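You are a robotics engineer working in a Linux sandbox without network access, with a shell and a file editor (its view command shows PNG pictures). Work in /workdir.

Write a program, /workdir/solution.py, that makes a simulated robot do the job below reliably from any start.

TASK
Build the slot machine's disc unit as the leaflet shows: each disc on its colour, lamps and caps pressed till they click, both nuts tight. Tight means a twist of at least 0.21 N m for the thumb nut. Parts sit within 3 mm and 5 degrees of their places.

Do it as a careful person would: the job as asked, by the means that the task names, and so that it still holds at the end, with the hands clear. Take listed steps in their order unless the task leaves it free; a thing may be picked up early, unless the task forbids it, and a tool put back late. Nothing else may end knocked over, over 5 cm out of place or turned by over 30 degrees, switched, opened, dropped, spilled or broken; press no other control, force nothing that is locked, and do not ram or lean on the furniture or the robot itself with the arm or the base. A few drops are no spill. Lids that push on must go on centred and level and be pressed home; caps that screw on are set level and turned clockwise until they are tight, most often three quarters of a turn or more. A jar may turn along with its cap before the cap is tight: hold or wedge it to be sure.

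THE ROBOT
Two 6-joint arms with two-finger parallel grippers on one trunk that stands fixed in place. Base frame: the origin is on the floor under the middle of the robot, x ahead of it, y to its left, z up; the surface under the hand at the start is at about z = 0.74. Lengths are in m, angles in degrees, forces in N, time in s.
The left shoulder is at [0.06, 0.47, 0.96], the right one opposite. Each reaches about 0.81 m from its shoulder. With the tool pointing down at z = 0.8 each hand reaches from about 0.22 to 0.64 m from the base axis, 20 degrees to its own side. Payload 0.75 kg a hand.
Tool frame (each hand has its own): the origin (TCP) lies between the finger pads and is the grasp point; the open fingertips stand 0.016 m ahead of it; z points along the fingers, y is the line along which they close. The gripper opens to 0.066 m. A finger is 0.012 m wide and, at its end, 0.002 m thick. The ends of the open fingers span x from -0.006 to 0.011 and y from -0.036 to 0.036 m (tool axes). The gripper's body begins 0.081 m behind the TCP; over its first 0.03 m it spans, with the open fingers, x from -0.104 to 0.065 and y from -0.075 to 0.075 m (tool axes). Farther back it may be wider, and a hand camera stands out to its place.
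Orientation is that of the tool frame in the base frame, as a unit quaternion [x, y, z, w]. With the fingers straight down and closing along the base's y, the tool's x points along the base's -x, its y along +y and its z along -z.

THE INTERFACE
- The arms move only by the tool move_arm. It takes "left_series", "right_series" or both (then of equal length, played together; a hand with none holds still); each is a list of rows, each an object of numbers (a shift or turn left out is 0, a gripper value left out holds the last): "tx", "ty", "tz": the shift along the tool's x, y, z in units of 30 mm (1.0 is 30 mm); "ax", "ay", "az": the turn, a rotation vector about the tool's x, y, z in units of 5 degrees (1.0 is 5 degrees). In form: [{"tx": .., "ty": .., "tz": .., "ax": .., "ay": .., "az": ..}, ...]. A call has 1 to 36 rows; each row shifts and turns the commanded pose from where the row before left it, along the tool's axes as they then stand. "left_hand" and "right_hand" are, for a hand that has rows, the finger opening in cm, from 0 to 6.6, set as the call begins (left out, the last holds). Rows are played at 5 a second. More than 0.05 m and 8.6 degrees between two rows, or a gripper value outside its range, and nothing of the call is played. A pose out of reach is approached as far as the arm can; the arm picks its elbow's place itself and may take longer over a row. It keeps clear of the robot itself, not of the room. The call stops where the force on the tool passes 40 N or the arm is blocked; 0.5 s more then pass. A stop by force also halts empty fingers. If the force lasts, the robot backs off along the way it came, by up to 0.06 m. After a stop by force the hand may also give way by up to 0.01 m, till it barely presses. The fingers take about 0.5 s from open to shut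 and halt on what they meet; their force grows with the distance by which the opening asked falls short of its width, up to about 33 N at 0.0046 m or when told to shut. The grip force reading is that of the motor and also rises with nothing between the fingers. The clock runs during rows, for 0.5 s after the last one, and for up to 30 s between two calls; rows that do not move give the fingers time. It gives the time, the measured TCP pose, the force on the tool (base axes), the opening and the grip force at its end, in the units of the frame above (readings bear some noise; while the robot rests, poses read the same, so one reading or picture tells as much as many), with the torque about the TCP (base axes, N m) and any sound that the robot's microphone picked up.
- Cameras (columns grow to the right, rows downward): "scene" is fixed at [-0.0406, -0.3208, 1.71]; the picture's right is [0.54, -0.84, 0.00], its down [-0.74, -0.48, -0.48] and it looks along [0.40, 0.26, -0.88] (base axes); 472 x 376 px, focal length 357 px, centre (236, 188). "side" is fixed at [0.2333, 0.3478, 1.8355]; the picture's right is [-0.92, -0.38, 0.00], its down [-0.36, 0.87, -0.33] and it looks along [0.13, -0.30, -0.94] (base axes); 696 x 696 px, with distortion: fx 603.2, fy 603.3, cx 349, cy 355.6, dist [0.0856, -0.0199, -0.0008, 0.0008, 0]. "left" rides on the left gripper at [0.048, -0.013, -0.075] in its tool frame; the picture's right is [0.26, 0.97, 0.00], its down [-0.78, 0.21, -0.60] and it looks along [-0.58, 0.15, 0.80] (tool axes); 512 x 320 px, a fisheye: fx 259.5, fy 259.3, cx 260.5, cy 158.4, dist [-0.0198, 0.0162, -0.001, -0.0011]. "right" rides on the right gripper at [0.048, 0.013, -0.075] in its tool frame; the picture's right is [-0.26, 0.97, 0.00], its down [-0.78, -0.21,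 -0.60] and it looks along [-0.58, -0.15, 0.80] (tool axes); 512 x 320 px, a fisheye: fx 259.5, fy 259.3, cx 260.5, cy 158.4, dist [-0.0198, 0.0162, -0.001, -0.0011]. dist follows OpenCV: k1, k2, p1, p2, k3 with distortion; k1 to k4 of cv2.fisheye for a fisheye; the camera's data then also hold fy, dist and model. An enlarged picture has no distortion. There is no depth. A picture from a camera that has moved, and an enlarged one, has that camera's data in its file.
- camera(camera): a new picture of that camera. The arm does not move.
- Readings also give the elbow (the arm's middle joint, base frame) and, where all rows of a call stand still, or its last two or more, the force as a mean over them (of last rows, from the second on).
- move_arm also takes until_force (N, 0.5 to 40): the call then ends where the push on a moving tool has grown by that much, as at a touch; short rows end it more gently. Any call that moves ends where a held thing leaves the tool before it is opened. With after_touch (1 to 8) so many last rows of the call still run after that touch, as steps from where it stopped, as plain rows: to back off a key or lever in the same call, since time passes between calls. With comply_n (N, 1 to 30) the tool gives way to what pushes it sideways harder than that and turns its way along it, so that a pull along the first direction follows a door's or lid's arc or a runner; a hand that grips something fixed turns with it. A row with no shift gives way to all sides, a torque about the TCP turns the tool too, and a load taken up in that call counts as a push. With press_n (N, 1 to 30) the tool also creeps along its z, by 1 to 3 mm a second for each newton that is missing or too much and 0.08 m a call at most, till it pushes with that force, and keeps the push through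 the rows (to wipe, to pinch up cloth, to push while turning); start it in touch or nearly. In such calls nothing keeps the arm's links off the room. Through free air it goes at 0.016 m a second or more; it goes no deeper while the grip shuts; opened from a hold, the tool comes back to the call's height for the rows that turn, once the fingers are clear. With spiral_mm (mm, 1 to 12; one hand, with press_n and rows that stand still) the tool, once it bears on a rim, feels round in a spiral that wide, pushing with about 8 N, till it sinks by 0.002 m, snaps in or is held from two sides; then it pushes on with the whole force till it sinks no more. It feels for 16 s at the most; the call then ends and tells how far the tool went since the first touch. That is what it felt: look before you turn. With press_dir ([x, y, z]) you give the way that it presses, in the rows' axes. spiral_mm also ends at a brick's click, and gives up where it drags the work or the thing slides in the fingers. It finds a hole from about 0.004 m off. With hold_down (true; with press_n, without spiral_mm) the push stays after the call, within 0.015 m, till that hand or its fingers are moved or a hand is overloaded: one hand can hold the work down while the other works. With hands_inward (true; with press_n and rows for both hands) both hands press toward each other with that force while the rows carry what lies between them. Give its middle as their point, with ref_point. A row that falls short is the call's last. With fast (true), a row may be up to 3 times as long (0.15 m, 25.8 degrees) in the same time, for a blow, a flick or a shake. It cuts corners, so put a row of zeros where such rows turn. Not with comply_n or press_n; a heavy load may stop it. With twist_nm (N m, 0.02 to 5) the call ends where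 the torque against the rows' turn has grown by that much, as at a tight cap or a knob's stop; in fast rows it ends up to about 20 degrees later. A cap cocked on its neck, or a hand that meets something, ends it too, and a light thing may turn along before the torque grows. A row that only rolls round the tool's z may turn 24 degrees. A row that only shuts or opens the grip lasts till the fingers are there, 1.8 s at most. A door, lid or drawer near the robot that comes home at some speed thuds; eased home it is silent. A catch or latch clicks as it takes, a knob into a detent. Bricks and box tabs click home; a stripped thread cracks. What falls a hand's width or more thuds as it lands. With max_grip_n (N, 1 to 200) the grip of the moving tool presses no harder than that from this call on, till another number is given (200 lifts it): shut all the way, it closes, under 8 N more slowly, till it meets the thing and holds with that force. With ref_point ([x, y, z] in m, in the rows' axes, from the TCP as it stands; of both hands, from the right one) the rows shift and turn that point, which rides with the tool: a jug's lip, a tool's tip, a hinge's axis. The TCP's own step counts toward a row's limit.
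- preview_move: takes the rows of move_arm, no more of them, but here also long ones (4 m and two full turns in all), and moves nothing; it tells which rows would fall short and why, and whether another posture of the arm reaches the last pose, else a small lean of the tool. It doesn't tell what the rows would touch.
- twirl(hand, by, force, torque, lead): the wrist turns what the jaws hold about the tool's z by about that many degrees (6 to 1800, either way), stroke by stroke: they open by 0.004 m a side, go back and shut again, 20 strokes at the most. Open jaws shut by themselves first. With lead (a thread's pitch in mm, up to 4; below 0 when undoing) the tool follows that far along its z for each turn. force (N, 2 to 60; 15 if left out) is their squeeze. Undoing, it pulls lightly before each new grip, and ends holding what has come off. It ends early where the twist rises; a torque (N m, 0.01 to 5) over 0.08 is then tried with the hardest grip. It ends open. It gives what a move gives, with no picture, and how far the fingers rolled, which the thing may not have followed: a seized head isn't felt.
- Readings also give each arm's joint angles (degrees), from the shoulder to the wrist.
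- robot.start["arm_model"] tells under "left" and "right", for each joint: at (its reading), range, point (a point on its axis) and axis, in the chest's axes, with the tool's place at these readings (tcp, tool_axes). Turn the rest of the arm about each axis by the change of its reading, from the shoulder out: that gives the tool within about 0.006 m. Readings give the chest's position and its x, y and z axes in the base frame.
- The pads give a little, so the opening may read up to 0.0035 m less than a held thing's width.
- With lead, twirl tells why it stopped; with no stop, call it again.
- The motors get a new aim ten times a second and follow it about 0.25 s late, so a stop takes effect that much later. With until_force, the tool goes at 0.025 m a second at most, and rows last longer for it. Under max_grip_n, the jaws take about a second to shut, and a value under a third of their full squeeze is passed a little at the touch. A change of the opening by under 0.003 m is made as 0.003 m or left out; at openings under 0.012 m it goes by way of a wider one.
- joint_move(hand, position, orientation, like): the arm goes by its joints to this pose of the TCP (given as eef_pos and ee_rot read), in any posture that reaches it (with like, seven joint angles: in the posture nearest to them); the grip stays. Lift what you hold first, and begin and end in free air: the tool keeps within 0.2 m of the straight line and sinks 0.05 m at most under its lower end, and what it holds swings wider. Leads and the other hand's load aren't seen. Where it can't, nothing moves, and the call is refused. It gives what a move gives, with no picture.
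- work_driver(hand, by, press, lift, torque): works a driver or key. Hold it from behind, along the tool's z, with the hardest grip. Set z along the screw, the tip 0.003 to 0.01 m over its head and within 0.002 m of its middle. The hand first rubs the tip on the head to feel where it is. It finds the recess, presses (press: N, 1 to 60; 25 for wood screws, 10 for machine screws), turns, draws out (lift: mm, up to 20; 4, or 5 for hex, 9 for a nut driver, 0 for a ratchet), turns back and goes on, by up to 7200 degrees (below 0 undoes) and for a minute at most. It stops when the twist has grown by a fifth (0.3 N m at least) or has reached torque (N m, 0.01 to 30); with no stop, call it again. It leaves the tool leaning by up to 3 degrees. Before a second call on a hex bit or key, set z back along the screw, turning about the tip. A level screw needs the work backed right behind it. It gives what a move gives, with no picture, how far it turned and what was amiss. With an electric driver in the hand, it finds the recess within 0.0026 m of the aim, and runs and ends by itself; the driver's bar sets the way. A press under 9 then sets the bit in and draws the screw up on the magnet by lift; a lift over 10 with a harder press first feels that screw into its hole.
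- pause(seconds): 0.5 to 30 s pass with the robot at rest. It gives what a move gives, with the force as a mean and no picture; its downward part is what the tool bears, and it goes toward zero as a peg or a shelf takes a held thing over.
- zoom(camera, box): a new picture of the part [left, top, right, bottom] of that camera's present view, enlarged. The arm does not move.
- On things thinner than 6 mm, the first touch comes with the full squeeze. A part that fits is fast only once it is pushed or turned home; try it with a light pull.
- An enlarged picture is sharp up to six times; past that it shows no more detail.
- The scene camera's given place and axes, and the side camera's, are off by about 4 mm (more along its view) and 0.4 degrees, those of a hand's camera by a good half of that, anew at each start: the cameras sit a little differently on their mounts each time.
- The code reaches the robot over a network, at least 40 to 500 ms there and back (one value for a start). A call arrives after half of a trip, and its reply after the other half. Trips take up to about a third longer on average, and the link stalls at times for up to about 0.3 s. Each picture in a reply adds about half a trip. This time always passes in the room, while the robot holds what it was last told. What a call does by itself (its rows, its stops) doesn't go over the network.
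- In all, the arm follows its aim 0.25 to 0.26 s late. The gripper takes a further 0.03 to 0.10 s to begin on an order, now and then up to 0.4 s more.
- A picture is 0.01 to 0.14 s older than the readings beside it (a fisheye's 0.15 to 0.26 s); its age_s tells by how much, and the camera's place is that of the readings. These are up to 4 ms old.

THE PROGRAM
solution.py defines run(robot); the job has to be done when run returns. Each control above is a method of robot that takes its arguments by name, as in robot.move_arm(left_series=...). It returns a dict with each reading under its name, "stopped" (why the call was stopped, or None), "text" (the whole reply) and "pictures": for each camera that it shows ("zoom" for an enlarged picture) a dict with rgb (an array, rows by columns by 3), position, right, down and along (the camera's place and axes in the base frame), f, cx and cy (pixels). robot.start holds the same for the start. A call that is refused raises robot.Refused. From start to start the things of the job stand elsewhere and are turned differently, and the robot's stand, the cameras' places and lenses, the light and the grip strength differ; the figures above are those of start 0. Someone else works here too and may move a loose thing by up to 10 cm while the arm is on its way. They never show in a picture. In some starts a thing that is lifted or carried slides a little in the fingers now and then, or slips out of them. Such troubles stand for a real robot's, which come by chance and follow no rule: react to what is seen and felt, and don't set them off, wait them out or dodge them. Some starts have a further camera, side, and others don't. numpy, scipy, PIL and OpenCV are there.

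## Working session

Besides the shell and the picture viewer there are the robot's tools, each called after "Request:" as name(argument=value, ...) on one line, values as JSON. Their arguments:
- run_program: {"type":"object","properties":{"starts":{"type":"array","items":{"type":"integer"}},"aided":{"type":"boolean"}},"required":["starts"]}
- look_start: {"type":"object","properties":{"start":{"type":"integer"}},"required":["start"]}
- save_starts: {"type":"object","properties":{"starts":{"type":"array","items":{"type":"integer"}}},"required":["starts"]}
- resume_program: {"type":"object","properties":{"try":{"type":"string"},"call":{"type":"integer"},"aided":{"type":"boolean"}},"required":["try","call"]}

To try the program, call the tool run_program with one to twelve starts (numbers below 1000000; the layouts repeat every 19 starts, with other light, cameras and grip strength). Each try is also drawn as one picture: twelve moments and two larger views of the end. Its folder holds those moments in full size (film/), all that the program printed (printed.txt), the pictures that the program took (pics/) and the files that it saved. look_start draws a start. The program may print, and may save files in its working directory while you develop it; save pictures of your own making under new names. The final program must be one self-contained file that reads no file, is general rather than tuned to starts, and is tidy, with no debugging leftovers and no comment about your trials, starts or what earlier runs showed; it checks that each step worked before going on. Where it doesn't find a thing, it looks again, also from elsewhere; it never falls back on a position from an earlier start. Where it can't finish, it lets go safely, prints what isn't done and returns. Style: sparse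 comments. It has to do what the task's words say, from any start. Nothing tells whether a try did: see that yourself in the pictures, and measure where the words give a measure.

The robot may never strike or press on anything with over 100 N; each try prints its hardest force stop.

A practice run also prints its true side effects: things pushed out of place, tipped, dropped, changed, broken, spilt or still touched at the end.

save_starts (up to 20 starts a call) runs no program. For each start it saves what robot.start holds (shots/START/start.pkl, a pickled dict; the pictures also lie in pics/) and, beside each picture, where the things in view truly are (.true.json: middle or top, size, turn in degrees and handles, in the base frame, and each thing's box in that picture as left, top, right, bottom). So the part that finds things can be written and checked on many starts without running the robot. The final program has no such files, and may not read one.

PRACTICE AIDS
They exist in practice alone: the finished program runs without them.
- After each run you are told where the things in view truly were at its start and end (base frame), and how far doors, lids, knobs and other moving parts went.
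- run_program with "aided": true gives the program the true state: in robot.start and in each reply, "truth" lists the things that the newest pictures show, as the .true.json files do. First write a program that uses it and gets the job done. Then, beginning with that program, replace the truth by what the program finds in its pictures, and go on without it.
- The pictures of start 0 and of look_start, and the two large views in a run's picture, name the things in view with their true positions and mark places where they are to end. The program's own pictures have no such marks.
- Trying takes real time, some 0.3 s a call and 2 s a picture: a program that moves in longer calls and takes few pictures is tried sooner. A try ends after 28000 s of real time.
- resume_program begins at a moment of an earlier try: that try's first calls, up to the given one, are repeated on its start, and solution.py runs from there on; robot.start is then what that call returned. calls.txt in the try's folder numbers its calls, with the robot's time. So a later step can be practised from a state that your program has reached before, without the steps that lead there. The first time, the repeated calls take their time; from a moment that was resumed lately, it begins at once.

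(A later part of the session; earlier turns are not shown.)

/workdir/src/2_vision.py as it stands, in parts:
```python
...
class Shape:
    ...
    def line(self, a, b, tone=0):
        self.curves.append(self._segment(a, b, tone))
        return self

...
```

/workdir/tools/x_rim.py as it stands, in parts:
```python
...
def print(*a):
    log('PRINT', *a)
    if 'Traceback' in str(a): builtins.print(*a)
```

Request:
run_program(starts=[1100,1101,1102,1103,1104,1105,1106,1107,1108,1109,1110,1111])

```text
start 1100: the program ran to its end; ended at 1181 s after 774 calls; force stops 0; side effects: none; picture: runs/049_start1100/film.png
truly, at the start (base frame, m): disc chassis middle [0.424, 0.022, 0.781], turned -100.0 degrees; fruit disc middle [0.37, 0.465, 0.755], turned 151.0 degrees; fruit disc middle [0.34, 0.318, 0.755], turned 108.0 degrees; fruit disc middle [0.529, 0.387, 0.755], turned 113.0 degrees; window bar middle [0.243, 0.04, 0.757], turned -90.0 degrees; spacer middle [0.349, -0.272, 0.758], turned -102.0 degrees; spacer middle [0.327, -0.374, 0.758], turned -102.0 degrees; lamp middle [0.447, -0.293, 0.753], turned -102.0 degrees; hub cap middle [0.398, -0.283, 0.752], turned -102.0 degrees; lamp middle [0.436, -0.344, 0.753], turned -102.0 degrees; hub cap middle [0.387, -0.333, 0.752], turned -102.0 degrees; lamp middle [0.425, -0.395, 0.753], turned -102.0 degrees; hub cap middle [0.376, -0.384, 0.752], turned -102.0 degrees; thumb nut middle [0.3, -0.262, 0.751], turned -102.0 degrees; thumb nut middle [0.278, -0.363, 0.751], turned -102.0 degrees; wooden rest middle [0.243, 0.04, 0.747], turned -90.0 degrees
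truly, at the end (base frame, m): disc chassis middle [0.421, 0.022, 0.781], turned -99.0 degrees; fruit disc middle [0.441, 0.131, 0.798], turned 115.0 degrees; fruit disc middle [0.424, 0.021, 0.798], turned 151.0 degrees; fruit disc middle [0.407, -0.087, 0.798], turned 110.0 degrees; window bar middle [0.391, 0.028, 0.804], turned -99.0 degrees; spacer middle [0.419, 0.21, 0.787], turned -35.0 degrees; spacer middle [0.361, -0.156, 0.787], turned -89.0 degrees; lamp middle [0.391, 0.027, 0.783], turned -130.0 degrees; hub cap middle [0.424, 0.022, 0.822], turned -137.0 degrees; lamp middle [0.373, -0.082, 0.783], turned -83.0 degrees; hub cap middle [0.441, 0.13, 0.822], turned -97.0 degrees; lamp middle [0.408, 0.136, 0.783], turned -97.0 degrees; hub cap middle [0.407, -0.087, 0.822], turned -69.0 degrees; thumb nut middle [0.419, 0.21, 0.814], turned -25.0 degrees; thumb nut middle [0.362, -0.156, 0.814], turned -60.0 degrees; parts tray middle [0.363, -0.328, 0.746], turned -102.0 degrees
Nut tightened with 0.33 N m.
Nut tightened with 0.39 N m.
The disc unit is built.

start 1101: the program ran to its end; ended at 1525 s after 878 calls; force stops 0; side effects: none; picture: runs/049_start1101/film.png
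truly, at the start (base frame, m): disc chassis middle [0.522, 0.049, 0.781], turned -108.0 degrees; fruit disc middle [0.494, 0.525, 0.755], turned -17.0 degrees; fruit disc middle [0.411, 0.373, 0.755], turned -71.0 degrees; fruit disc middle [0.578, 0.372, 0.755], turned -79.0 degrees; window bar middle [0.352, 0.076, 0.757], turned -100.0 degrees; spacer middle [0.344, -0.223, 0.758], turned -96.0 degrees; spacer middle [0.332, -0.327, 0.758], turned -96.0 degrees; lamp middle [0.443, -0.234, 0.753], turned -96.0 degrees; hub cap middle [0.393, -0.229, 0.752], turned -96.0 degrees; lamp middle [0.437, -0.286, 0.753], turned -96.0 degrees; hub cap middle [0.388, -0.281, 0.752], turned -96.0 degrees; lamp middle [0.432, -0.338, 0.753], turned -96.0 degrees; hub cap middle [0.382, -0.332, 0.752], turned -96.0 degrees; thumb nut middle [0.294, -0.218, 0.751], turned -96.0 degrees; thumb nut middle [0.283, -0.321, 0.751], turned -96.0 degrees; parts tray middle [0.363, -0.278, 0.746], turned -96.0 degrees
truly, at the end (base frame, m): disc chassis middle [0.521, 0.049, 0.781], turned -108.0 degrees; fruit disc middle [0.558, 0.153, 0.798], turned -101.0 degrees; fruit disc middle [0.524, 0.048, 0.798], turned -157.0 degrees; fruit disc middle [0.49, -0.057, 0.798], turned -73.0 degrees; window bar middle [0.492, 0.06, 0.804], turned -108.0 degrees; spacer middle [0.549, 0.235, 0.787], turned -46.0 degrees; spacer middle [0.435, -0.118, 0.787], turned -94.0 degrees; lamp middle [0.492, 0.059, 0.783], turned -26.0 degrees; hub cap middle [0.558, 0.153, 0.822], turned -45.0 degrees; lamp middle [0.526, 0.163, 0.783], turned -39.0 degrees; hub cap middle [0.49, -0.057, 0.822], turned -22.0 degrees; lamp middle [0.458, -0.046, 0.783], turned -39.0 degrees; hub cap middle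 [0.524, 0.048, 0.822], turned -116.0 degrees; thumb nut middle [0.549, 0.235, 0.814], turned 25.0 degrees; thumb nut middle [0.435, -0.117, 0.814], turned -63.0 degrees; parts tray middle [0.363, -0.278, 0.746], turned -96.0 degrees
Trouble: the lamp is not where it was
Nut tightened with 0.35 N m.
Nut tightened with 0.38 N m.
The disc unit is built.

start 1102: the program ran to its end; ended at 1204 s after 909 calls; force stops 0; side effects: none; picture: runs/049_start1102/film.png
truly, at the start (base frame, m): disc chassis middle [0.503, -0.001, 0.781], turned 83.0 degrees; fruit disc middle [0.73, 0.376, 0.755], turned 157.0 degrees; fruit disc middle [0.429, 0.376, 0.755], turned 133.0 degrees; fruit disc middle [0.568, 0.274, 0.755], turned 166.0 degrees; window bar middle [0.34, 0.092, 0.757], turned -107.0 degrees; spacer middle [0.324, -0.281, 0.758], turned -114.0 degrees; spacer middle [0.282, -0.376, 0.758], turned -114.0 degrees; lamp middle [0.416, -0.322, 0.753], turned -114.0 degrees; hub cap middle [0.37, -0.301, 0.752], turned -114.0 degrees; lamp middle [0.395, -0.369, 0.753], turned -114.0 degrees; hub cap middle [0.349, -0.349, 0.752], turned -114.0 degrees; lamp middle [0.374, -0.417, 0.753], turned -114.0 degrees; hub cap middle [0.328, -0.397, 0.752], turned -114.0 degrees; thumb nut middle [0.279, -0.261, 0.751], turned -114.0 degrees; thumb nut middle [0.237, -0.356, 0.751], turned -114.0 degrees; wooden rest middle [0.34, 0.092, 0.747], turned -107.0 degrees
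truly, at the end (base frame, m): disc chassis middle [0.501, -0.001, 0.781], turned 83.0 degrees; fruit disc middle [0.485, -0.11, 0.798], turned 75.0 degrees; fruit disc middle [0.498, -0.001, 0.798], turned 156.0 degrees; fruit disc middle [0.512, 0.108, 0.798], turned 148.0 degrees; window bar middle [0.532, -0.004, 0.804], turned -97.0 degrees; spacer middle [0.51, -0.188, 0.787], turned -119.0 degrees; spacer middle [0.554, 0.179, 0.787], turned -42.0 degrees; lamp middle [0.519, -0.114, 0.783], turned 170.0 degrees; hub cap middle [0.498, -0.001, 0.822], turned -158.0 degrees; lamp middle [0.545, 0.105, 0.783], turned -13.0 degrees; hub cap middle [0.485, -0.11, 0.822], turned -67.0 degrees; lamp middle [0.532, -0.005, 0.783], turned -1.0 degrees; hub cap middle [0.511, 0.109, 0.822], turned -42.0 degrees; thumb nut middle [0.51, -0.188, 0.814], turned -104.0 degrees; thumb nut middle [0.554, 0.179, 0.814], turned -144.0 degrees; parts tray middle [0.326, -0.339, 0.746], turned -114.0 degrees
Trouble: the cap is not where it was
Nut tightened with 0.34 N m.
Nut tightened with 0.33 N m.
The disc unit is built.

start 1103: the program ran to its end; ended at 1285 s after 903 calls; force stops 0; side effects: none; picture: runs/049_start1103/film.png
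truly, at the start (base frame, m): disc chassis middle [0.459, 0.101, 0.781], turned -85.0 degrees; fruit disc middle [0.387, 0.534, 0.755], turned -45.0 degrees; fruit disc middle [0.451, 0.385, 0.755], turned -171.0 degrees; fruit disc middle [0.669, 0.403, 0.755], turned 39.0 degrees; window bar middle [0.295, 0.173, 0.757], turned -77.0 degrees; spacer middle [0.515, -0.178, 0.758], turned -95.0 degrees; spacer middle [0.506, -0.281, 0.758], turned -95.0 degrees; lamp middle [0.614, -0.186, 0.753], turned -95.0 degrees; hub cap middle [0.564, -0.182, 0.752], turned -95.0 degrees; lamp middle [0.61, -0.237, 0.753], turned -95.0 degrees; hub cap middle [0.56, -0.233, 0.752], turned -95.0 degrees; lamp middle [0.606, -0.289, 0.753], turned -95.0 degrees; hub cap middle [0.556, -0.285, 0.752], turned -95.0 degrees; thumb nut middle [0.465, -0.174, 0.751], turned -95.0 degrees; thumb nut middle [0.457, -0.277, 0.751], turned -95.0 degrees; wooden rest middle [0.295, 0.173, 0.747], turned -77.0 degrees
truly, at the end (base frame, m): disc chassis middle [0.457, 0.101, 0.781], turned -85.0 degrees; fruit disc middle [0.45, 0.211, 0.798], turned -94.0 degrees; fruit disc middle [0.46, 0.101, 0.798], turned 160.0 degrees; fruit disc middle [0.47, -0.008, 0.798], turned -3.0 degrees; window bar middle [0.426, 0.098, 0.804], turned -85.0 degrees; spacer middle [0.443, -0.086, 0.787], turned -95.0 degrees; spacer middle [0.41, 0.282, 0.787], turned -20.0 degrees; lamp middle [0.426, 0.098, 0.783], turned -35.0 degrees; hub cap middle [0.47, -0.008, 0.822], turned -62.0 degrees; lamp middle [0.436, -0.011, 0.783], turned -66.0 degrees; hub cap middle [0.46, 0.101, 0.822], turned -18.0 degrees; lamp middle [0.416, 0.208, 0.783], turned -13.0 degrees; hub cap middle [0.45, 0.211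, 0.822], turned -25.0 degrees; thumb nut middle [0.409, 0.282, 0.814], turned -1.0 degrees; thumb nut middle [0.443, -0.086, 0.814], turned -55.0 degrees; wooden rest middle [0.295, 0.173, 0.747], turned -77.0 degrees
Trouble: the green disc has slipped
Nut tightened with 0.34 N m.
Nut tightened with 0.32 N m.
The disc unit is built.

start 1104: the program ran to its end; ended at 1257 s after 907 calls; force stops 0; side effects: none; picture: runs/049_start1104/film.png
truly, at the start (base frame, m): disc chassis middle [0.461, 0.061, 0.781], turned -97.0 degrees; fruit disc middle [0.323, 0.527, 0.755], turned 84.0 degrees; fruit disc middle [0.285, 0.358, 0.755], turned -8.0 degrees; fruit disc middle [0.533, 0.414, 0.755], turned 68.0 degrees; window bar middle [0.257, 0.019, 0.757], turned -75.0 degrees; spacer middle [0.476, -0.301, 0.758], turned -53.0 degrees; spacer middle [0.538, -0.384, 0.758], turned -53.0 degrees; lamp middle [0.556, -0.241, 0.753], turned -53.0 degrees; hub cap middle [0.516, -0.271, 0.752], turned -53.0 degrees; lamp middle [0.587, -0.283, 0.753], turned -53.0 degrees; hub cap middle [0.547, -0.313, 0.752], turned -53.0 degrees; lamp middle [0.618, -0.324, 0.753], turned -53.0 degrees; hub cap middle [0.578, -0.354, 0.752], turned -53.0 degrees; thumb nut middle [0.436, -0.331, 0.751], turned -53.0 degrees; thumb nut middle [0.498, -0.414, 0.751], turned -53.0 degrees; wooden rest middle [0.257, 0.019, 0.747], turned -75.0 degrees
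truly, at the end (base frame, m): disc chassis middle [0.46, 0.061, 0.781], turned -97.0 degrees; fruit disc middle [0.476, 0.17, 0.798], turned 35.0 degrees; fruit disc middle [0.463, 0.061, 0.798], turned -102.0 degrees; fruit disc middle [0.449, -0.048, 0.798], turned -24.0 degrees; window bar middle [0.428, 0.066, 0.804], turned -97.0 degrees; spacer middle [0.453, 0.249, 0.787], turned 42.0 degrees; spacer middle [0.405, -0.119, 0.787], turned -33.0 degrees; lamp middle [0.443, 0.174, 0.783], turned 33.0 degrees; hub cap middle [0.449, -0.048, 0.822], turned -30.0 degrees; lamp middle [0.429, 0.065, 0.783], turned 29.0 degrees; hub cap middle [0.477, 0.17, 0.822], turned 27.0 degrees; lamp middle [0.415, -0.044, 0.783], turned -33.0 degrees; hub cap middle [0.463, 0.061, 0.822], turned 29.0 degrees; thumb nut middle [0.406, -0.118, 0.814], turned -6.0 degrees; thumb nut middle [0.452, 0.249, 0.814], turned 61.0 degrees; parts tray middle [0.527, -0.328, 0.746], turned -53.0 degrees
Nut tightened with 0.36 N m.
Nut tightened with 0.32 N m.
The disc unit is built.

start 1105: the program ran to its end; ended at 1208 s after 925 calls; force stops 0; side effects: none; picture: runs/049_start1105/film.png
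truly, at the start (base frame, m): disc chassis middle [0.478, 0.107, 0.781], turned -110.0 degrees; fruit disc middle [0.564, 0.575, 0.755], turned -168.0 degrees; fruit disc middle [0.465, 0.412, 0.755], turned -60.0 degrees; fruit disc middle [0.708, 0.343, 0.755], turned -34.0 degrees; window bar middle [0.303, 0.116, 0.757], turned -101.0 degrees; spacer middle [0.312, -0.181, 0.758], turned -93.0 degrees; spacer middle [0.307, -0.285, 0.758], turned -93.0 degrees; lamp middle [0.412, -0.186, 0.753], turned -93.0 degrees; hub cap middle [0.362, -0.184, 0.752], turned -93.0 degrees; lamp middle [0.409, -0.238, 0.753], turned -93.0 degrees; hub cap middle [0.359, -0.235, 0.752], turned -93.0 degrees; lamp middle [0.407, -0.29, 0.753], turned -93.0 degrees; hub cap middle [0.357, -0.287, 0.752], turned -93.0 degrees; thumb nut middle [0.262, -0.179, 0.751], turned -93.0 degrees; thumb nut middle [0.257, -0.283, 0.751], turned -93.0 degrees; parts tray middle [0.334, -0.234, 0.746], turned -93.0 degrees
truly, at the end (base frame, m): disc chassis middle [0.477, 0.107, 0.781], turned -110.0 degrees; fruit disc middle [0.518, 0.21, 0.798], turned 150.0 degrees; fruit disc middle [0.48, 0.106, 0.798], turned -96.0 degrees; fruit disc middle [0.442, 0.003, 0.798], turned -103.0 degrees; window bar middle [0.447, 0.117, 0.804], turned -110.0 degrees; spacer middle [0.511, 0.292, 0.787], turned -103.0 degrees; spacer middle [0.385, -0.056, 0.787], turned -92.0 degrees; lamp middle [0.448, 0.118, 0.783], turned -119.0 degrees; hub cap middle [0.48, 0.106, 0.822], turned -127.0 degrees; lamp middle [0.41, 0.015, 0.783], turned -41.0 degrees; hub cap middle [0.442, 0.003, 0.822], turned -18.0 degrees; lamp middle [0.485, 0.221, 0.783], turned -20.0 degrees; hub cap middle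 [0.517, 0.21, 0.822], turned -22.0 degrees; thumb nut middle [0.511, 0.292, 0.814], turned -53.0 degrees; thumb nut middle [0.385, -0.056, 0.814], turned -74.0 degrees; parts tray middle [0.335, -0.234, 0.746], turned -93.0 degrees
Nut tightened with 0.35 N m.
Nut tightened with 0.32 N m.
The disc unit is built.

start 1106: the program ran to its end; ended at 1342 s after 876 calls; force stops 0; side effects: none; picture: runs/049_start1106/film.png
truly, at the start (base frame, m): disc chassis middle [0.495, -0.019, 0.781], turned -96.0 degrees; fruit disc middle [0.425, 0.4, 0.755], turned -100.0 degrees; fruit disc middle [0.373, 0.257, 0.755], turned -66.0 degrees; fruit disc middle [0.616, 0.385, 0.755], turned -153.0 degrees; window bar middle [0.3, -0.04, 0.757], turned -101.0 degrees; spacer middle [0.406, -0.341, 0.758], turned -107.0 degrees; spacer middle [0.375, -0.441, 0.758], turned -107.0 degrees; lamp middle [0.501, -0.371, 0.753], turned -107.0 degrees; hub cap middle [0.453, -0.356, 0.752], turned -107.0 degrees; lamp middle [0.486, -0.421, 0.753], turned -107.0 degrees; hub cap middle [0.438, -0.406, 0.752], turned -107.0 degrees; lamp middle [0.47, -0.471, 0.753], turned -107.0 degrees; hub cap middle [0.422, -0.456, 0.752], turned -107.0 degrees; thumb nut middle [0.358, -0.326, 0.751], turned -107.0 degrees; thumb nut middle [0.327, -0.426, 0.751], turned -107.0 degrees; wooden rest middle [0.3, -0.04, 0.747], turned -101.0 degrees
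truly, at the end (base frame, m): disc chassis middle [0.493, -0.019, 0.781], turned -97.0 degrees; fruit disc middle [0.508, 0.09, 0.798], turned -68.0 degrees; fruit disc middle [0.496, -0.019, 0.798], turned -140.0 degrees; fruit disc middle [0.483, -0.128, 0.798], turned 129.0 degrees; window bar middle [0.461, -0.014, 0.804], turned -97.0 degrees; spacer middle [0.482, 0.169, 0.787], turned -39.0 degrees; spacer middle [0.441, -0.199, 0.787], turned -78.0 degrees; lamp middle [0.474, 0.094, 0.783], turned -15.0 degrees; hub cap middle [0.508, 0.09, 0.822], turned -98.0 degrees; lamp middle [0.449, -0.124, 0.783], turned -81.0 degrees; hub cap middle [0.483, -0.128, 0.822], turned -75.0 degrees; thumb nut middle [0.483, 0.169, 0.814], turned 44.0 degrees; thumb nut middle [0.441, -0.199, 0.814], turned -51.0 degrees; parts tray middle [0.414, -0.398, 0.746], turned -107.0 degrees
Trouble: the bar is not where it was
Nut tightened with 0.35 N m.
Trouble: the nut is not where it was
Nut tightened with 0.32 N m.
The disc unit is built.

start 1107: the program ran to its end; ended at 1219 s after 883 calls; force stops 0; side effects: none; picture: runs/049_start1107/film.png
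truly, at the start (base frame, m): disc chassis middle [0.414, 0.052, 0.781], turned -100.0 degrees; fruit disc middle [0.36, 0.477, 0.755], turned -115.0 degrees; fruit disc middle [0.459, 0.383, 0.755], turned -73.0 degrees; fruit disc middle [0.65, 0.367, 0.755], turned -138.0 degrees; window bar middle [0.258, 0.042, 0.757], turned -107.0 degrees; spacer middle [0.416, -0.246, 0.758], turned -89.0 degrees; spacer middle [0.418, -0.35, 0.758], turned -89.0 degrees; lamp middle [0.516, -0.244, 0.753], turned -89.0 degrees; hub cap middle [0.466, -0.245, 0.752], turned -89.0 degrees; lamp middle [0.517, -0.296, 0.753], turned -89.0 degrees; hub cap middle [0.467, -0.297, 0.752], turned -89.0 degrees; lamp middle [0.518, -0.348, 0.753], turned -89.0 degrees; hub cap middle [0.468, -0.349, 0.752], turned -89.0 degrees; thumb nut middle [0.366, -0.247, 0.751], turned -89.0 degrees; thumb nut middle [0.368, -0.351, 0.751], turned -89.0 degrees; parts tray middle [0.442, -0.298, 0.746], turned -89.0 degrees
truly, at the end (base frame, m): disc chassis middle [0.413, 0.052, 0.781], turned -99.0 degrees; fruit disc middle [0.433, 0.16, 0.798], turned -153.0 degrees; fruit disc middle [0.416, 0.052, 0.798], turned -111.0 degrees; fruit disc middle [0.398, -0.056, 0.798], turned 178.0 degrees; window bar middle [0.382, 0.058, 0.804], turned -99.0 degrees; spacer middle [0.353, -0.125, 0.787], turned -85.0 degrees; spacer middle [0.411, 0.24, 0.787], turned -9.0 degrees; lamp middle [0.399, 0.166, 0.783], turned -3.0 degrees; hub cap middle [0.415, 0.052, 0.822], turned -107.0 degrees; lamp middle [0.382, 0.057, 0.783], turned -82.0 degrees; hub cap middle [0.398, -0.057, 0.822], turned -63.0 degrees; lamp middle [0.364, -0.052, 0.783], turned -81.0 degrees; hub cap middle [0.433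, 0.16, 0.822], turned -7.0 degrees; thumb nut middle [0.411, 0.24, 0.814], turned -23.0 degrees; thumb nut middle [0.352, -0.126, 0.814], turned -35.0 degrees; parts tray middle [0.442, -0.298, 0.746], turned -89.0 degrees
Trouble: the lamp is not where it was
Nut tightened with 0.33 N m.
Nut tightened with 0.38 N m.
The disc unit is built.

start 1108: the program ran to its end; ended at 1213 s after 897 calls; force stops 0; side effects: none; picture: runs/049_start1108/film.png
truly, at the start (base frame, m): disc chassis middle [0.472, -0.058, 0.781], turned -83.0 degrees; fruit disc middle [0.248, 0.373, 0.755], turned -151.0 degrees; fruit disc middle [0.267, 0.222, 0.755], turned -55.0 degrees; fruit disc middle [0.545, 0.363, 0.755], turned -132.0 degrees; window bar middle [0.311, -0.106, 0.757], turned -77.0 degrees; spacer middle [0.5, -0.361, 0.758], turned -90.0 degrees; spacer middle [0.5, -0.465, 0.758], turned -90.0 degrees; lamp middle [0.6, -0.362, 0.753], turned -90.0 degrees; hub cap middle [0.55, -0.361, 0.752], turned -90.0 degrees; lamp middle [0.6, -0.414, 0.753], turned -90.0 degrees; hub cap middle [0.55, -0.413, 0.752], turned -90.0 degrees; lamp middle [0.6, -0.466, 0.753], turned -90.0 degrees; hub cap middle [0.55, -0.465, 0.752], turned -90.0 degrees; thumb nut middle [0.45, -0.361, 0.751], turned -90.0 degrees; thumb nut middle [0.45, -0.465, 0.751], turned -90.0 degrees; wooden rest middle [0.311, -0.106, 0.747], turned -77.0 degrees
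truly, at the end (base frame, m): disc chassis middle [0.467, -0.059, 0.781], turned -84.0 degrees; fruit disc middle [0.459, 0.051, 0.798], turned -68.0 degrees; fruit disc middle [0.47, -0.059, 0.798], turned -12.0 degrees; fruit disc middle [0.482, -0.168, 0.798], turned 147.0 degrees; window bar middle [0.435, -0.062, 0.804], turned -84.0 degrees; spacer middle [0.455, -0.246, 0.787], turned -86.0 degrees; spacer middle [0.417, 0.122, 0.787], turned -2.0 degrees; lamp middle [0.425, 0.047, 0.783], turned -77.0 degrees; hub cap middle [0.47, -0.059, 0.822], turned -41.0 degrees; lamp middle [0.447, -0.172, 0.783], turned -8.0 degrees; hub cap middle [0.459, 0.051, 0.822], turned 0.0 degrees; lamp middle [0.436, -0.062, 0.783], turned -44.0 degrees; hub cap middle [0.481, -0.168, 0.822], turned -61.0 degrees; thumb nut middle [0.417, 0.122, 0.814], turned -7.0 degrees; thumb nut middle [0.455, -0.246, 0.814], turned -38.0 degrees; parts tray middle [0.525, -0.413, 0.746], turned -90.0 degrees
Trouble: the lamp is not where it was
Nut tightened with 0.31 N m.
Nut tightened with 0.32 N m.
The disc unit is built.

start 1109: the program ran to its end; ended at 1416 s after 1044 calls; force stops 0; side effects: none; picture: runs/049_start1109/film.png
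truly, at the start (base frame, m): disc chassis middle [0.493, 0.049, 0.781], turned -98.0 degrees; fruit disc middle [0.541, 0.521, 0.755], turned 116.0 degrees; fruit disc middle [0.457, 0.363, 0.755], turned -58.0 degrees; fruit disc middle [0.668, 0.346, 0.755], turned -29.0 degrees; window bar middle [0.287, 0.039, 0.757], turned -101.0 degrees; spacer middle [0.389, -0.282, 0.758], turned -103.0 degrees; spacer middle [0.366, -0.384, 0.758], turned -103.0 degrees; lamp middle [0.486, -0.304, 0.753], turned -103.0 degrees; hub cap middle [0.438, -0.293, 0.752], turned -103.0 degrees; lamp middle [0.475, -0.355, 0.753], turned -103.0 degrees; hub cap middle [0.426, -0.344, 0.752], turned -103.0 degrees; lamp middle [0.464, -0.405, 0.753], turned -103.0 degrees; hub cap middle [0.415, -0.394, 0.752], turned -103.0 degrees; thumb nut middle [0.34, -0.271, 0.751], turned -103.0 degrees; thumb nut middle [0.317, -0.373, 0.751], turned -103.0 degrees; wooden rest middle [0.287, 0.039, 0.747], turned -101.0 degrees
truly, at the end (base frame, m): disc chassis middle [0.493, 0.049, 0.781], turned -98.0 degrees; fruit disc middle [0.51, 0.157, 0.798], turned 77.0 degrees; fruit disc middle [0.495, 0.049, 0.798], turned -42.0 degrees; fruit disc middle [0.481, -0.061, 0.798], turned -37.0 degrees; window bar middle [0.462, 0.054, 0.804], turned -98.0 degrees; spacer middle [0.487, 0.237, 0.787], turned -30.0 degrees; spacer middle [0.436, -0.13, 0.787], turned -83.0 degrees; lamp middle [0.477, 0.162, 0.783], turned -29.0 degrees; hub cap middle [0.481, -0.06, 0.822], turned -23.0 degrees; lamp middle [0.447, -0.056, 0.783], turned -85.0 degrees; hub cap middle [0.51, 0.158, 0.822], turned -23.0 degrees; lamp middle [0.462, 0.053, 0.783], turned 1.0 degrees; hub cap middle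 [0.495, 0.049, 0.822], turned -124.0 degrees; thumb nut middle [0.487, 0.237, 0.814], turned 45.0 degrees; thumb nut middle [0.437, -0.13, 0.814], turned -60.0 degrees; parts tray middle [0.402, -0.338, 0.746], turned -103.0 degrees
Nut tightened with 0.28 N m.
Nut tightened with 0.30 N m.
The disc unit is built.

start 1110: the program ran to its end; ended at 1660 s after 1145 calls; force stops 0; side effects: none; picture: runs/049_start1110/film.png
truly, at the start (base frame, m): disc chassis middle [0.531, 0.072, 0.781], turned 73.0 degrees; fruit disc middle [0.515, 0.448, 0.755], turned -95.0 degrees; fruit disc middle [0.391, 0.338, 0.755], turned -78.0 degrees; fruit disc middle [0.661, 0.381, 0.755], turned 119.0 degrees; window bar middle [0.365, 0.049, 0.757], turned -100.0 degrees; spacer middle [0.372, -0.248, 0.758], turned -109.0 degrees; spacer middle [0.338, -0.347, 0.758], turned -109.0 degrees; lamp middle [0.467, -0.281, 0.753], turned -109.0 degrees; hub cap middle [0.42, -0.265, 0.752], turned -109.0 degrees; lamp middle [0.45, -0.33, 0.753], turned -109.0 degrees; hub cap middle [0.403, -0.314, 0.752], turned -109.0 degrees; lamp middle [0.433, -0.379, 0.753], turned -109.0 degrees; hub cap middle [0.386, -0.363, 0.752], turned -109.0 degrees; thumb nut middle [0.325, -0.232, 0.751], turned -109.0 degrees; thumb nut middle [0.291, -0.33, 0.751], turned -109.0 degrees; parts tray middle [0.379, -0.306, 0.746], turned -109.0 degrees
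truly, at the end (base frame, m): disc chassis middle [0.521, 0.078, 0.781], turned 76.0 degrees; fruit disc middle [0.491, -0.029, 0.798], turned -92.0 degrees; fruit disc middle [0.518, 0.078, 0.798], turned -33.0 degrees; fruit disc middle [0.543, 0.185, 0.798], turned 98.0 degrees; window bar middle [0.551, 0.071, 0.804], turned -104.0 degrees; spacer middle [0.507, -0.109, 0.787], turned -57.0 degrees; spacer middle [0.595, 0.25, 0.787], turned -40.0 degrees; lamp middle [0.525, -0.036, 0.783], turned -88.0 degrees; hub cap middle [0.492, -0.028, 0.822], turned -30.0 degrees; lamp middle [0.551, 0.07, 0.783], turned -3.0 degrees; hub cap middle [0.518, 0.078, 0.822], turned -37.0 degrees; lamp middle [0.577, 0.177, 0.783], turned -20.0 degrees; hub cap middle [0.544, 0.185, 0.822], turned -42.0 degrees; thumb nut middle [0.507, -0.109, 0.814], turned -88.0 degrees; thumb nut middle [0.594, 0.25, 0.814], turned -159.0 degrees; parts tray middle [0.379, -0.306, 0.746], turned -109.0 degrees
Trouble: the hand does not get to the cap
Nut tightened with 0.33 N m.
Nut tightened with 0.33 N m.
The disc unit is built.

start 1111: the program ran to its end; ended at 1324 s after 923 calls; force stops 0; side effects: none; picture: runs/049_start1111/film.png
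truly, at the start (base frame, m): disc chassis middle [0.474, 0.023, 0.781], turned -98.0 degrees; fruit disc middle [0.3, 0.458, 0.755], turned 107.0 degrees; fruit disc middle [0.374, 0.312, 0.755], turned 93.0 degrees; fruit disc middle [0.615, 0.343, 0.755], turned -134.0 degrees; window bar middle [0.298, 0.037, 0.757], turned -96.0 degrees; spacer middle [0.441, -0.281, 0.758], turned -93.0 degrees; spacer middle [0.435, -0.384, 0.758], turned -93.0 degrees; lamp middle [0.541, -0.286, 0.753], turned -93.0 degrees; hub cap middle [0.491, -0.283, 0.752], turned -93.0 degrees; lamp middle [0.538, -0.338, 0.753], turned -93.0 degrees; hub cap middle [0.488, -0.335, 0.752], turned -93.0 degrees; lamp middle [0.535, -0.39, 0.753], turned -93.0 degrees; hub cap middle [0.485, -0.387, 0.752], turned -93.0 degrees; thumb nut middle [0.391, -0.278, 0.751], turned -93.0 degrees; thumb nut middle [0.385, -0.381, 0.751], turned -93.0 degrees; parts tray middle [0.463, -0.334, 0.746], turned -93.0 degrees
truly, at the end (base frame, m): disc chassis middle [0.472, 0.024, 0.781], turned -97.0 degrees; fruit disc middle [0.489, 0.132, 0.798], turned 74.0 degrees; fruit disc middle [0.475, 0.023, 0.798], turned 133.0 degrees; fruit disc middle [0.461, -0.086, 0.798], turned -124.0 degrees; window bar middle [0.442, 0.027, 0.804], turned -97.0 degrees; spacer middle [0.465, 0.211, 0.787], turned -15.0 degrees; spacer middle [0.418, -0.156, 0.787], turned -82.0 degrees; lamp middle [0.455, 0.137, 0.783], turned -11.0 degrees; hub cap middle [0.461, -0.086, 0.822], turned -71.0 degrees; lamp middle [0.442, 0.027, 0.783], turned -11.0 degrees; hub cap middle [0.489, 0.132, 0.822], turned -21.0 degrees; lamp middle [0.428, -0.082, 0.783], turned -71.0 degrees; hub cap middle [0.475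, 0.023, 0.822], turned -114.0 degrees; thumb nut middle [0.465, 0.211, 0.814], turned 43.0 degrees; thumb nut middle [0.418, -0.156, 0.814], turned -41.0 degrees; parts tray middle [0.463, -0.334, 0.746], turned -93.0 degrees
Nut tightened with 0.31 N m.
Nut tightened with 0.32 N m.
The disc unit is built.
```

```bash
cd /workdir && cmp solution.py /tmp/final_v3.py && echo same && python3 tools/sheet.py 049 && wc solution.py && cat tools/sheet.py && ls runs/049*
```

```text
same
 1926 10594 86677 solution.py
"""first and last film frames side by side, cropped round the chassis"""
import sys,glob,cv2,numpy as np
rows=[]
for d in sorted(glob.glob(f'/workdir/runs/{sys.argv[1]}_*')):
    fs=sorted(glob.glob(d+'/film/*.png')); ims=[cv2.imread(f) for f in fs]
    early=np.max(ims[:4],0); last=ims[-1]
    h=cv2.cvtColor(last,cv2.COLOR_BGR2HSV); g=((h[...,0]>45)&(h[...,0]<85)&(h[...,1]>90)&(h[...,2]>50)).astype(np.float32)
    y,x=np.unravel_index(cv2.GaussianBlur(g,(0,0),8).argmax(),g.shape)
    crop=lambda im:cv2.resize(cv2.getRectSubPix(im,(100,110),(float(x),float(y))),(200,220),interpolation=cv2.INTER_CUBIC)
    t=np.hstack([crop(early),crop(last)]); cv2.putText(t,d[-4:],(2,14),0,.5,(255,0,255),2); rows.append(t)
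while len(rows)%3: rows.append(rows[0]*0)
cv2.imwrite('/tmp/v.png',np.vstack([np.hstack(rows[i:i+3]) for i in range(0,len(rows),3)]))
runs/049_start1100:
calls.txt
film
film.png
pics
printed.txt
solution.py

runs/049_start1101:
calls.txt
film
film.png
pics
printed.txt
solution.py

runs/049_start1102:
calls.txt
film
film.png
pics
printed.txt
solution.py

runs/049_start1103:
calls.txt
film
film.png
pics
printed.txt
solution.py

runs/049_start1104:
calls.txt
film
film.png
pics
printed.txt
solution.py

runs/049_start1105:
calls.txt
film
film.png
pics
printed.txt
solution.py

runs/049_start1106:
calls.txt
film
film.png
pics
printed.txt
solution.py

runs/049_start1107:
calls.txt
film
film.png
pics
printed.txt
solution.py

runs/049_start1108:
calls.txt
film
film.png
pics
printed.txt
solution.py

runs/049_start1109:
calls.txt
film
film.png
pics
printed.txt
solution.py

runs/049_start1110:
calls.txt
film
film.png
pics
printed.txt
solution.py

runs/049_start1111:
calls.txt
film
film.png
pics
printed.txt
solution.py
```

View /tmp/v.png

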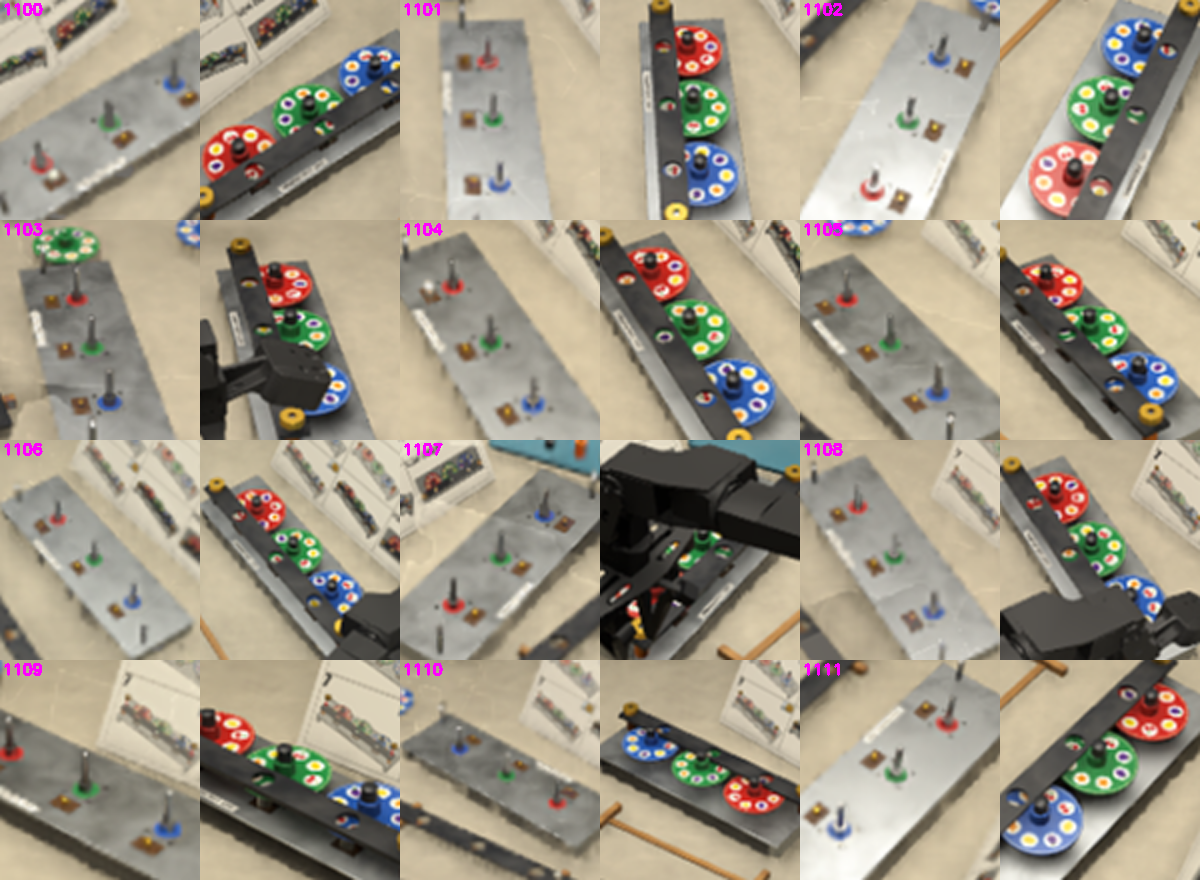

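```bash
cd /workdir && cat runs/049_start1106/printed.txt | head -60; echo ------; cat runs/049_start1110/printed.txt | head -60; echo; grep -n -i click runs/049_start1106/calls.txt | head -20; head -5 runs/049_start1106/calls.txt; wc -l runs/049_start1110/calls.txt; ls runs/049_start1110/pics | wc -l
```

```text
Trouble: the bar is not where it was
Nut tightened with 0.35 N m.
Trouble: the nut is not where it was
Nut tightened with 0.32 N m.
The disc unit is built.
------
Trouble: the hand does not get to the cap
Nut tightened with 0.33 N m.
Nut tightened with 0.33 N m.
The disc unit is built.

1 2.4 s joint_move
2 4.0 s joint_move
3 4.2 s zoom
4 6.4 s zoom
5 8.3 s move_arm
1145 runs/049_start1110/calls.txt
344
```

View /workdir/runs/049_start1110/film.png

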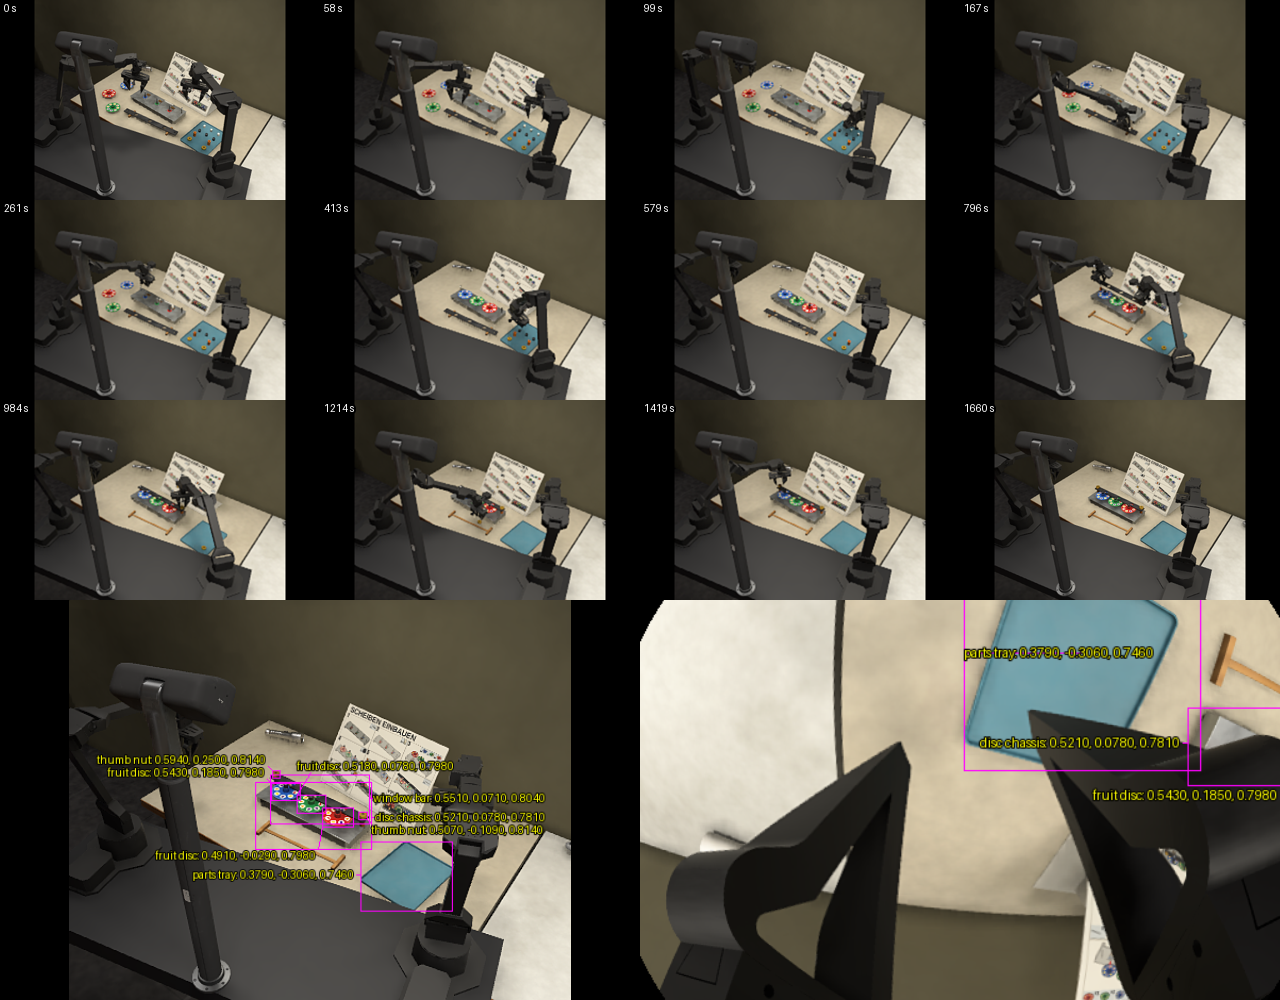

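```bash
cd /workdir && python3 - <<'E'
import glob,cv2,numpy as np
fs=sorted(glob.glob('runs/049_start1110/film/*.png')); print([f.split('/')[-1] for f in fs])
ims=[cv2.imread(f) for f in fs]; print(ims[0].shape)
t=[]
for f,im in zip(fs,ims):
    c=cv2.resize(im[155:245,170:300],None,fx=3,fy=3,interpolation=cv2.INTER_CUBIC)
    for x in range(0,390,30): cv2.line(c,(x,0),(x,270),(0,255,255),1) if x in(30,300) else None
    cv2.line(c,(0,240),(390,240),(0,255,255),1); cv2.line(c,(0,110),(390,110),(0,255,255),1)
    cv2.putText(c,f.split('/')[-1],(2,14),0,.5,(255,0,255),2); t.append(c)
cv2.imwrite('/tmp/v.png',np.vstack([np.hstack(t[i:i+3]) for i in range(0,12,3)]))
E
```

```text
['00_0s.png', '01_58s.png', '02_99s.png', '03_167s.png', '04_261s.png', '05_413s.png', '06_579s.png', '07_796s.png', '08_984s.png', '09_1214s.png', '10_1419s.png', '11_1660s.png']
(400, 640, 3)
```

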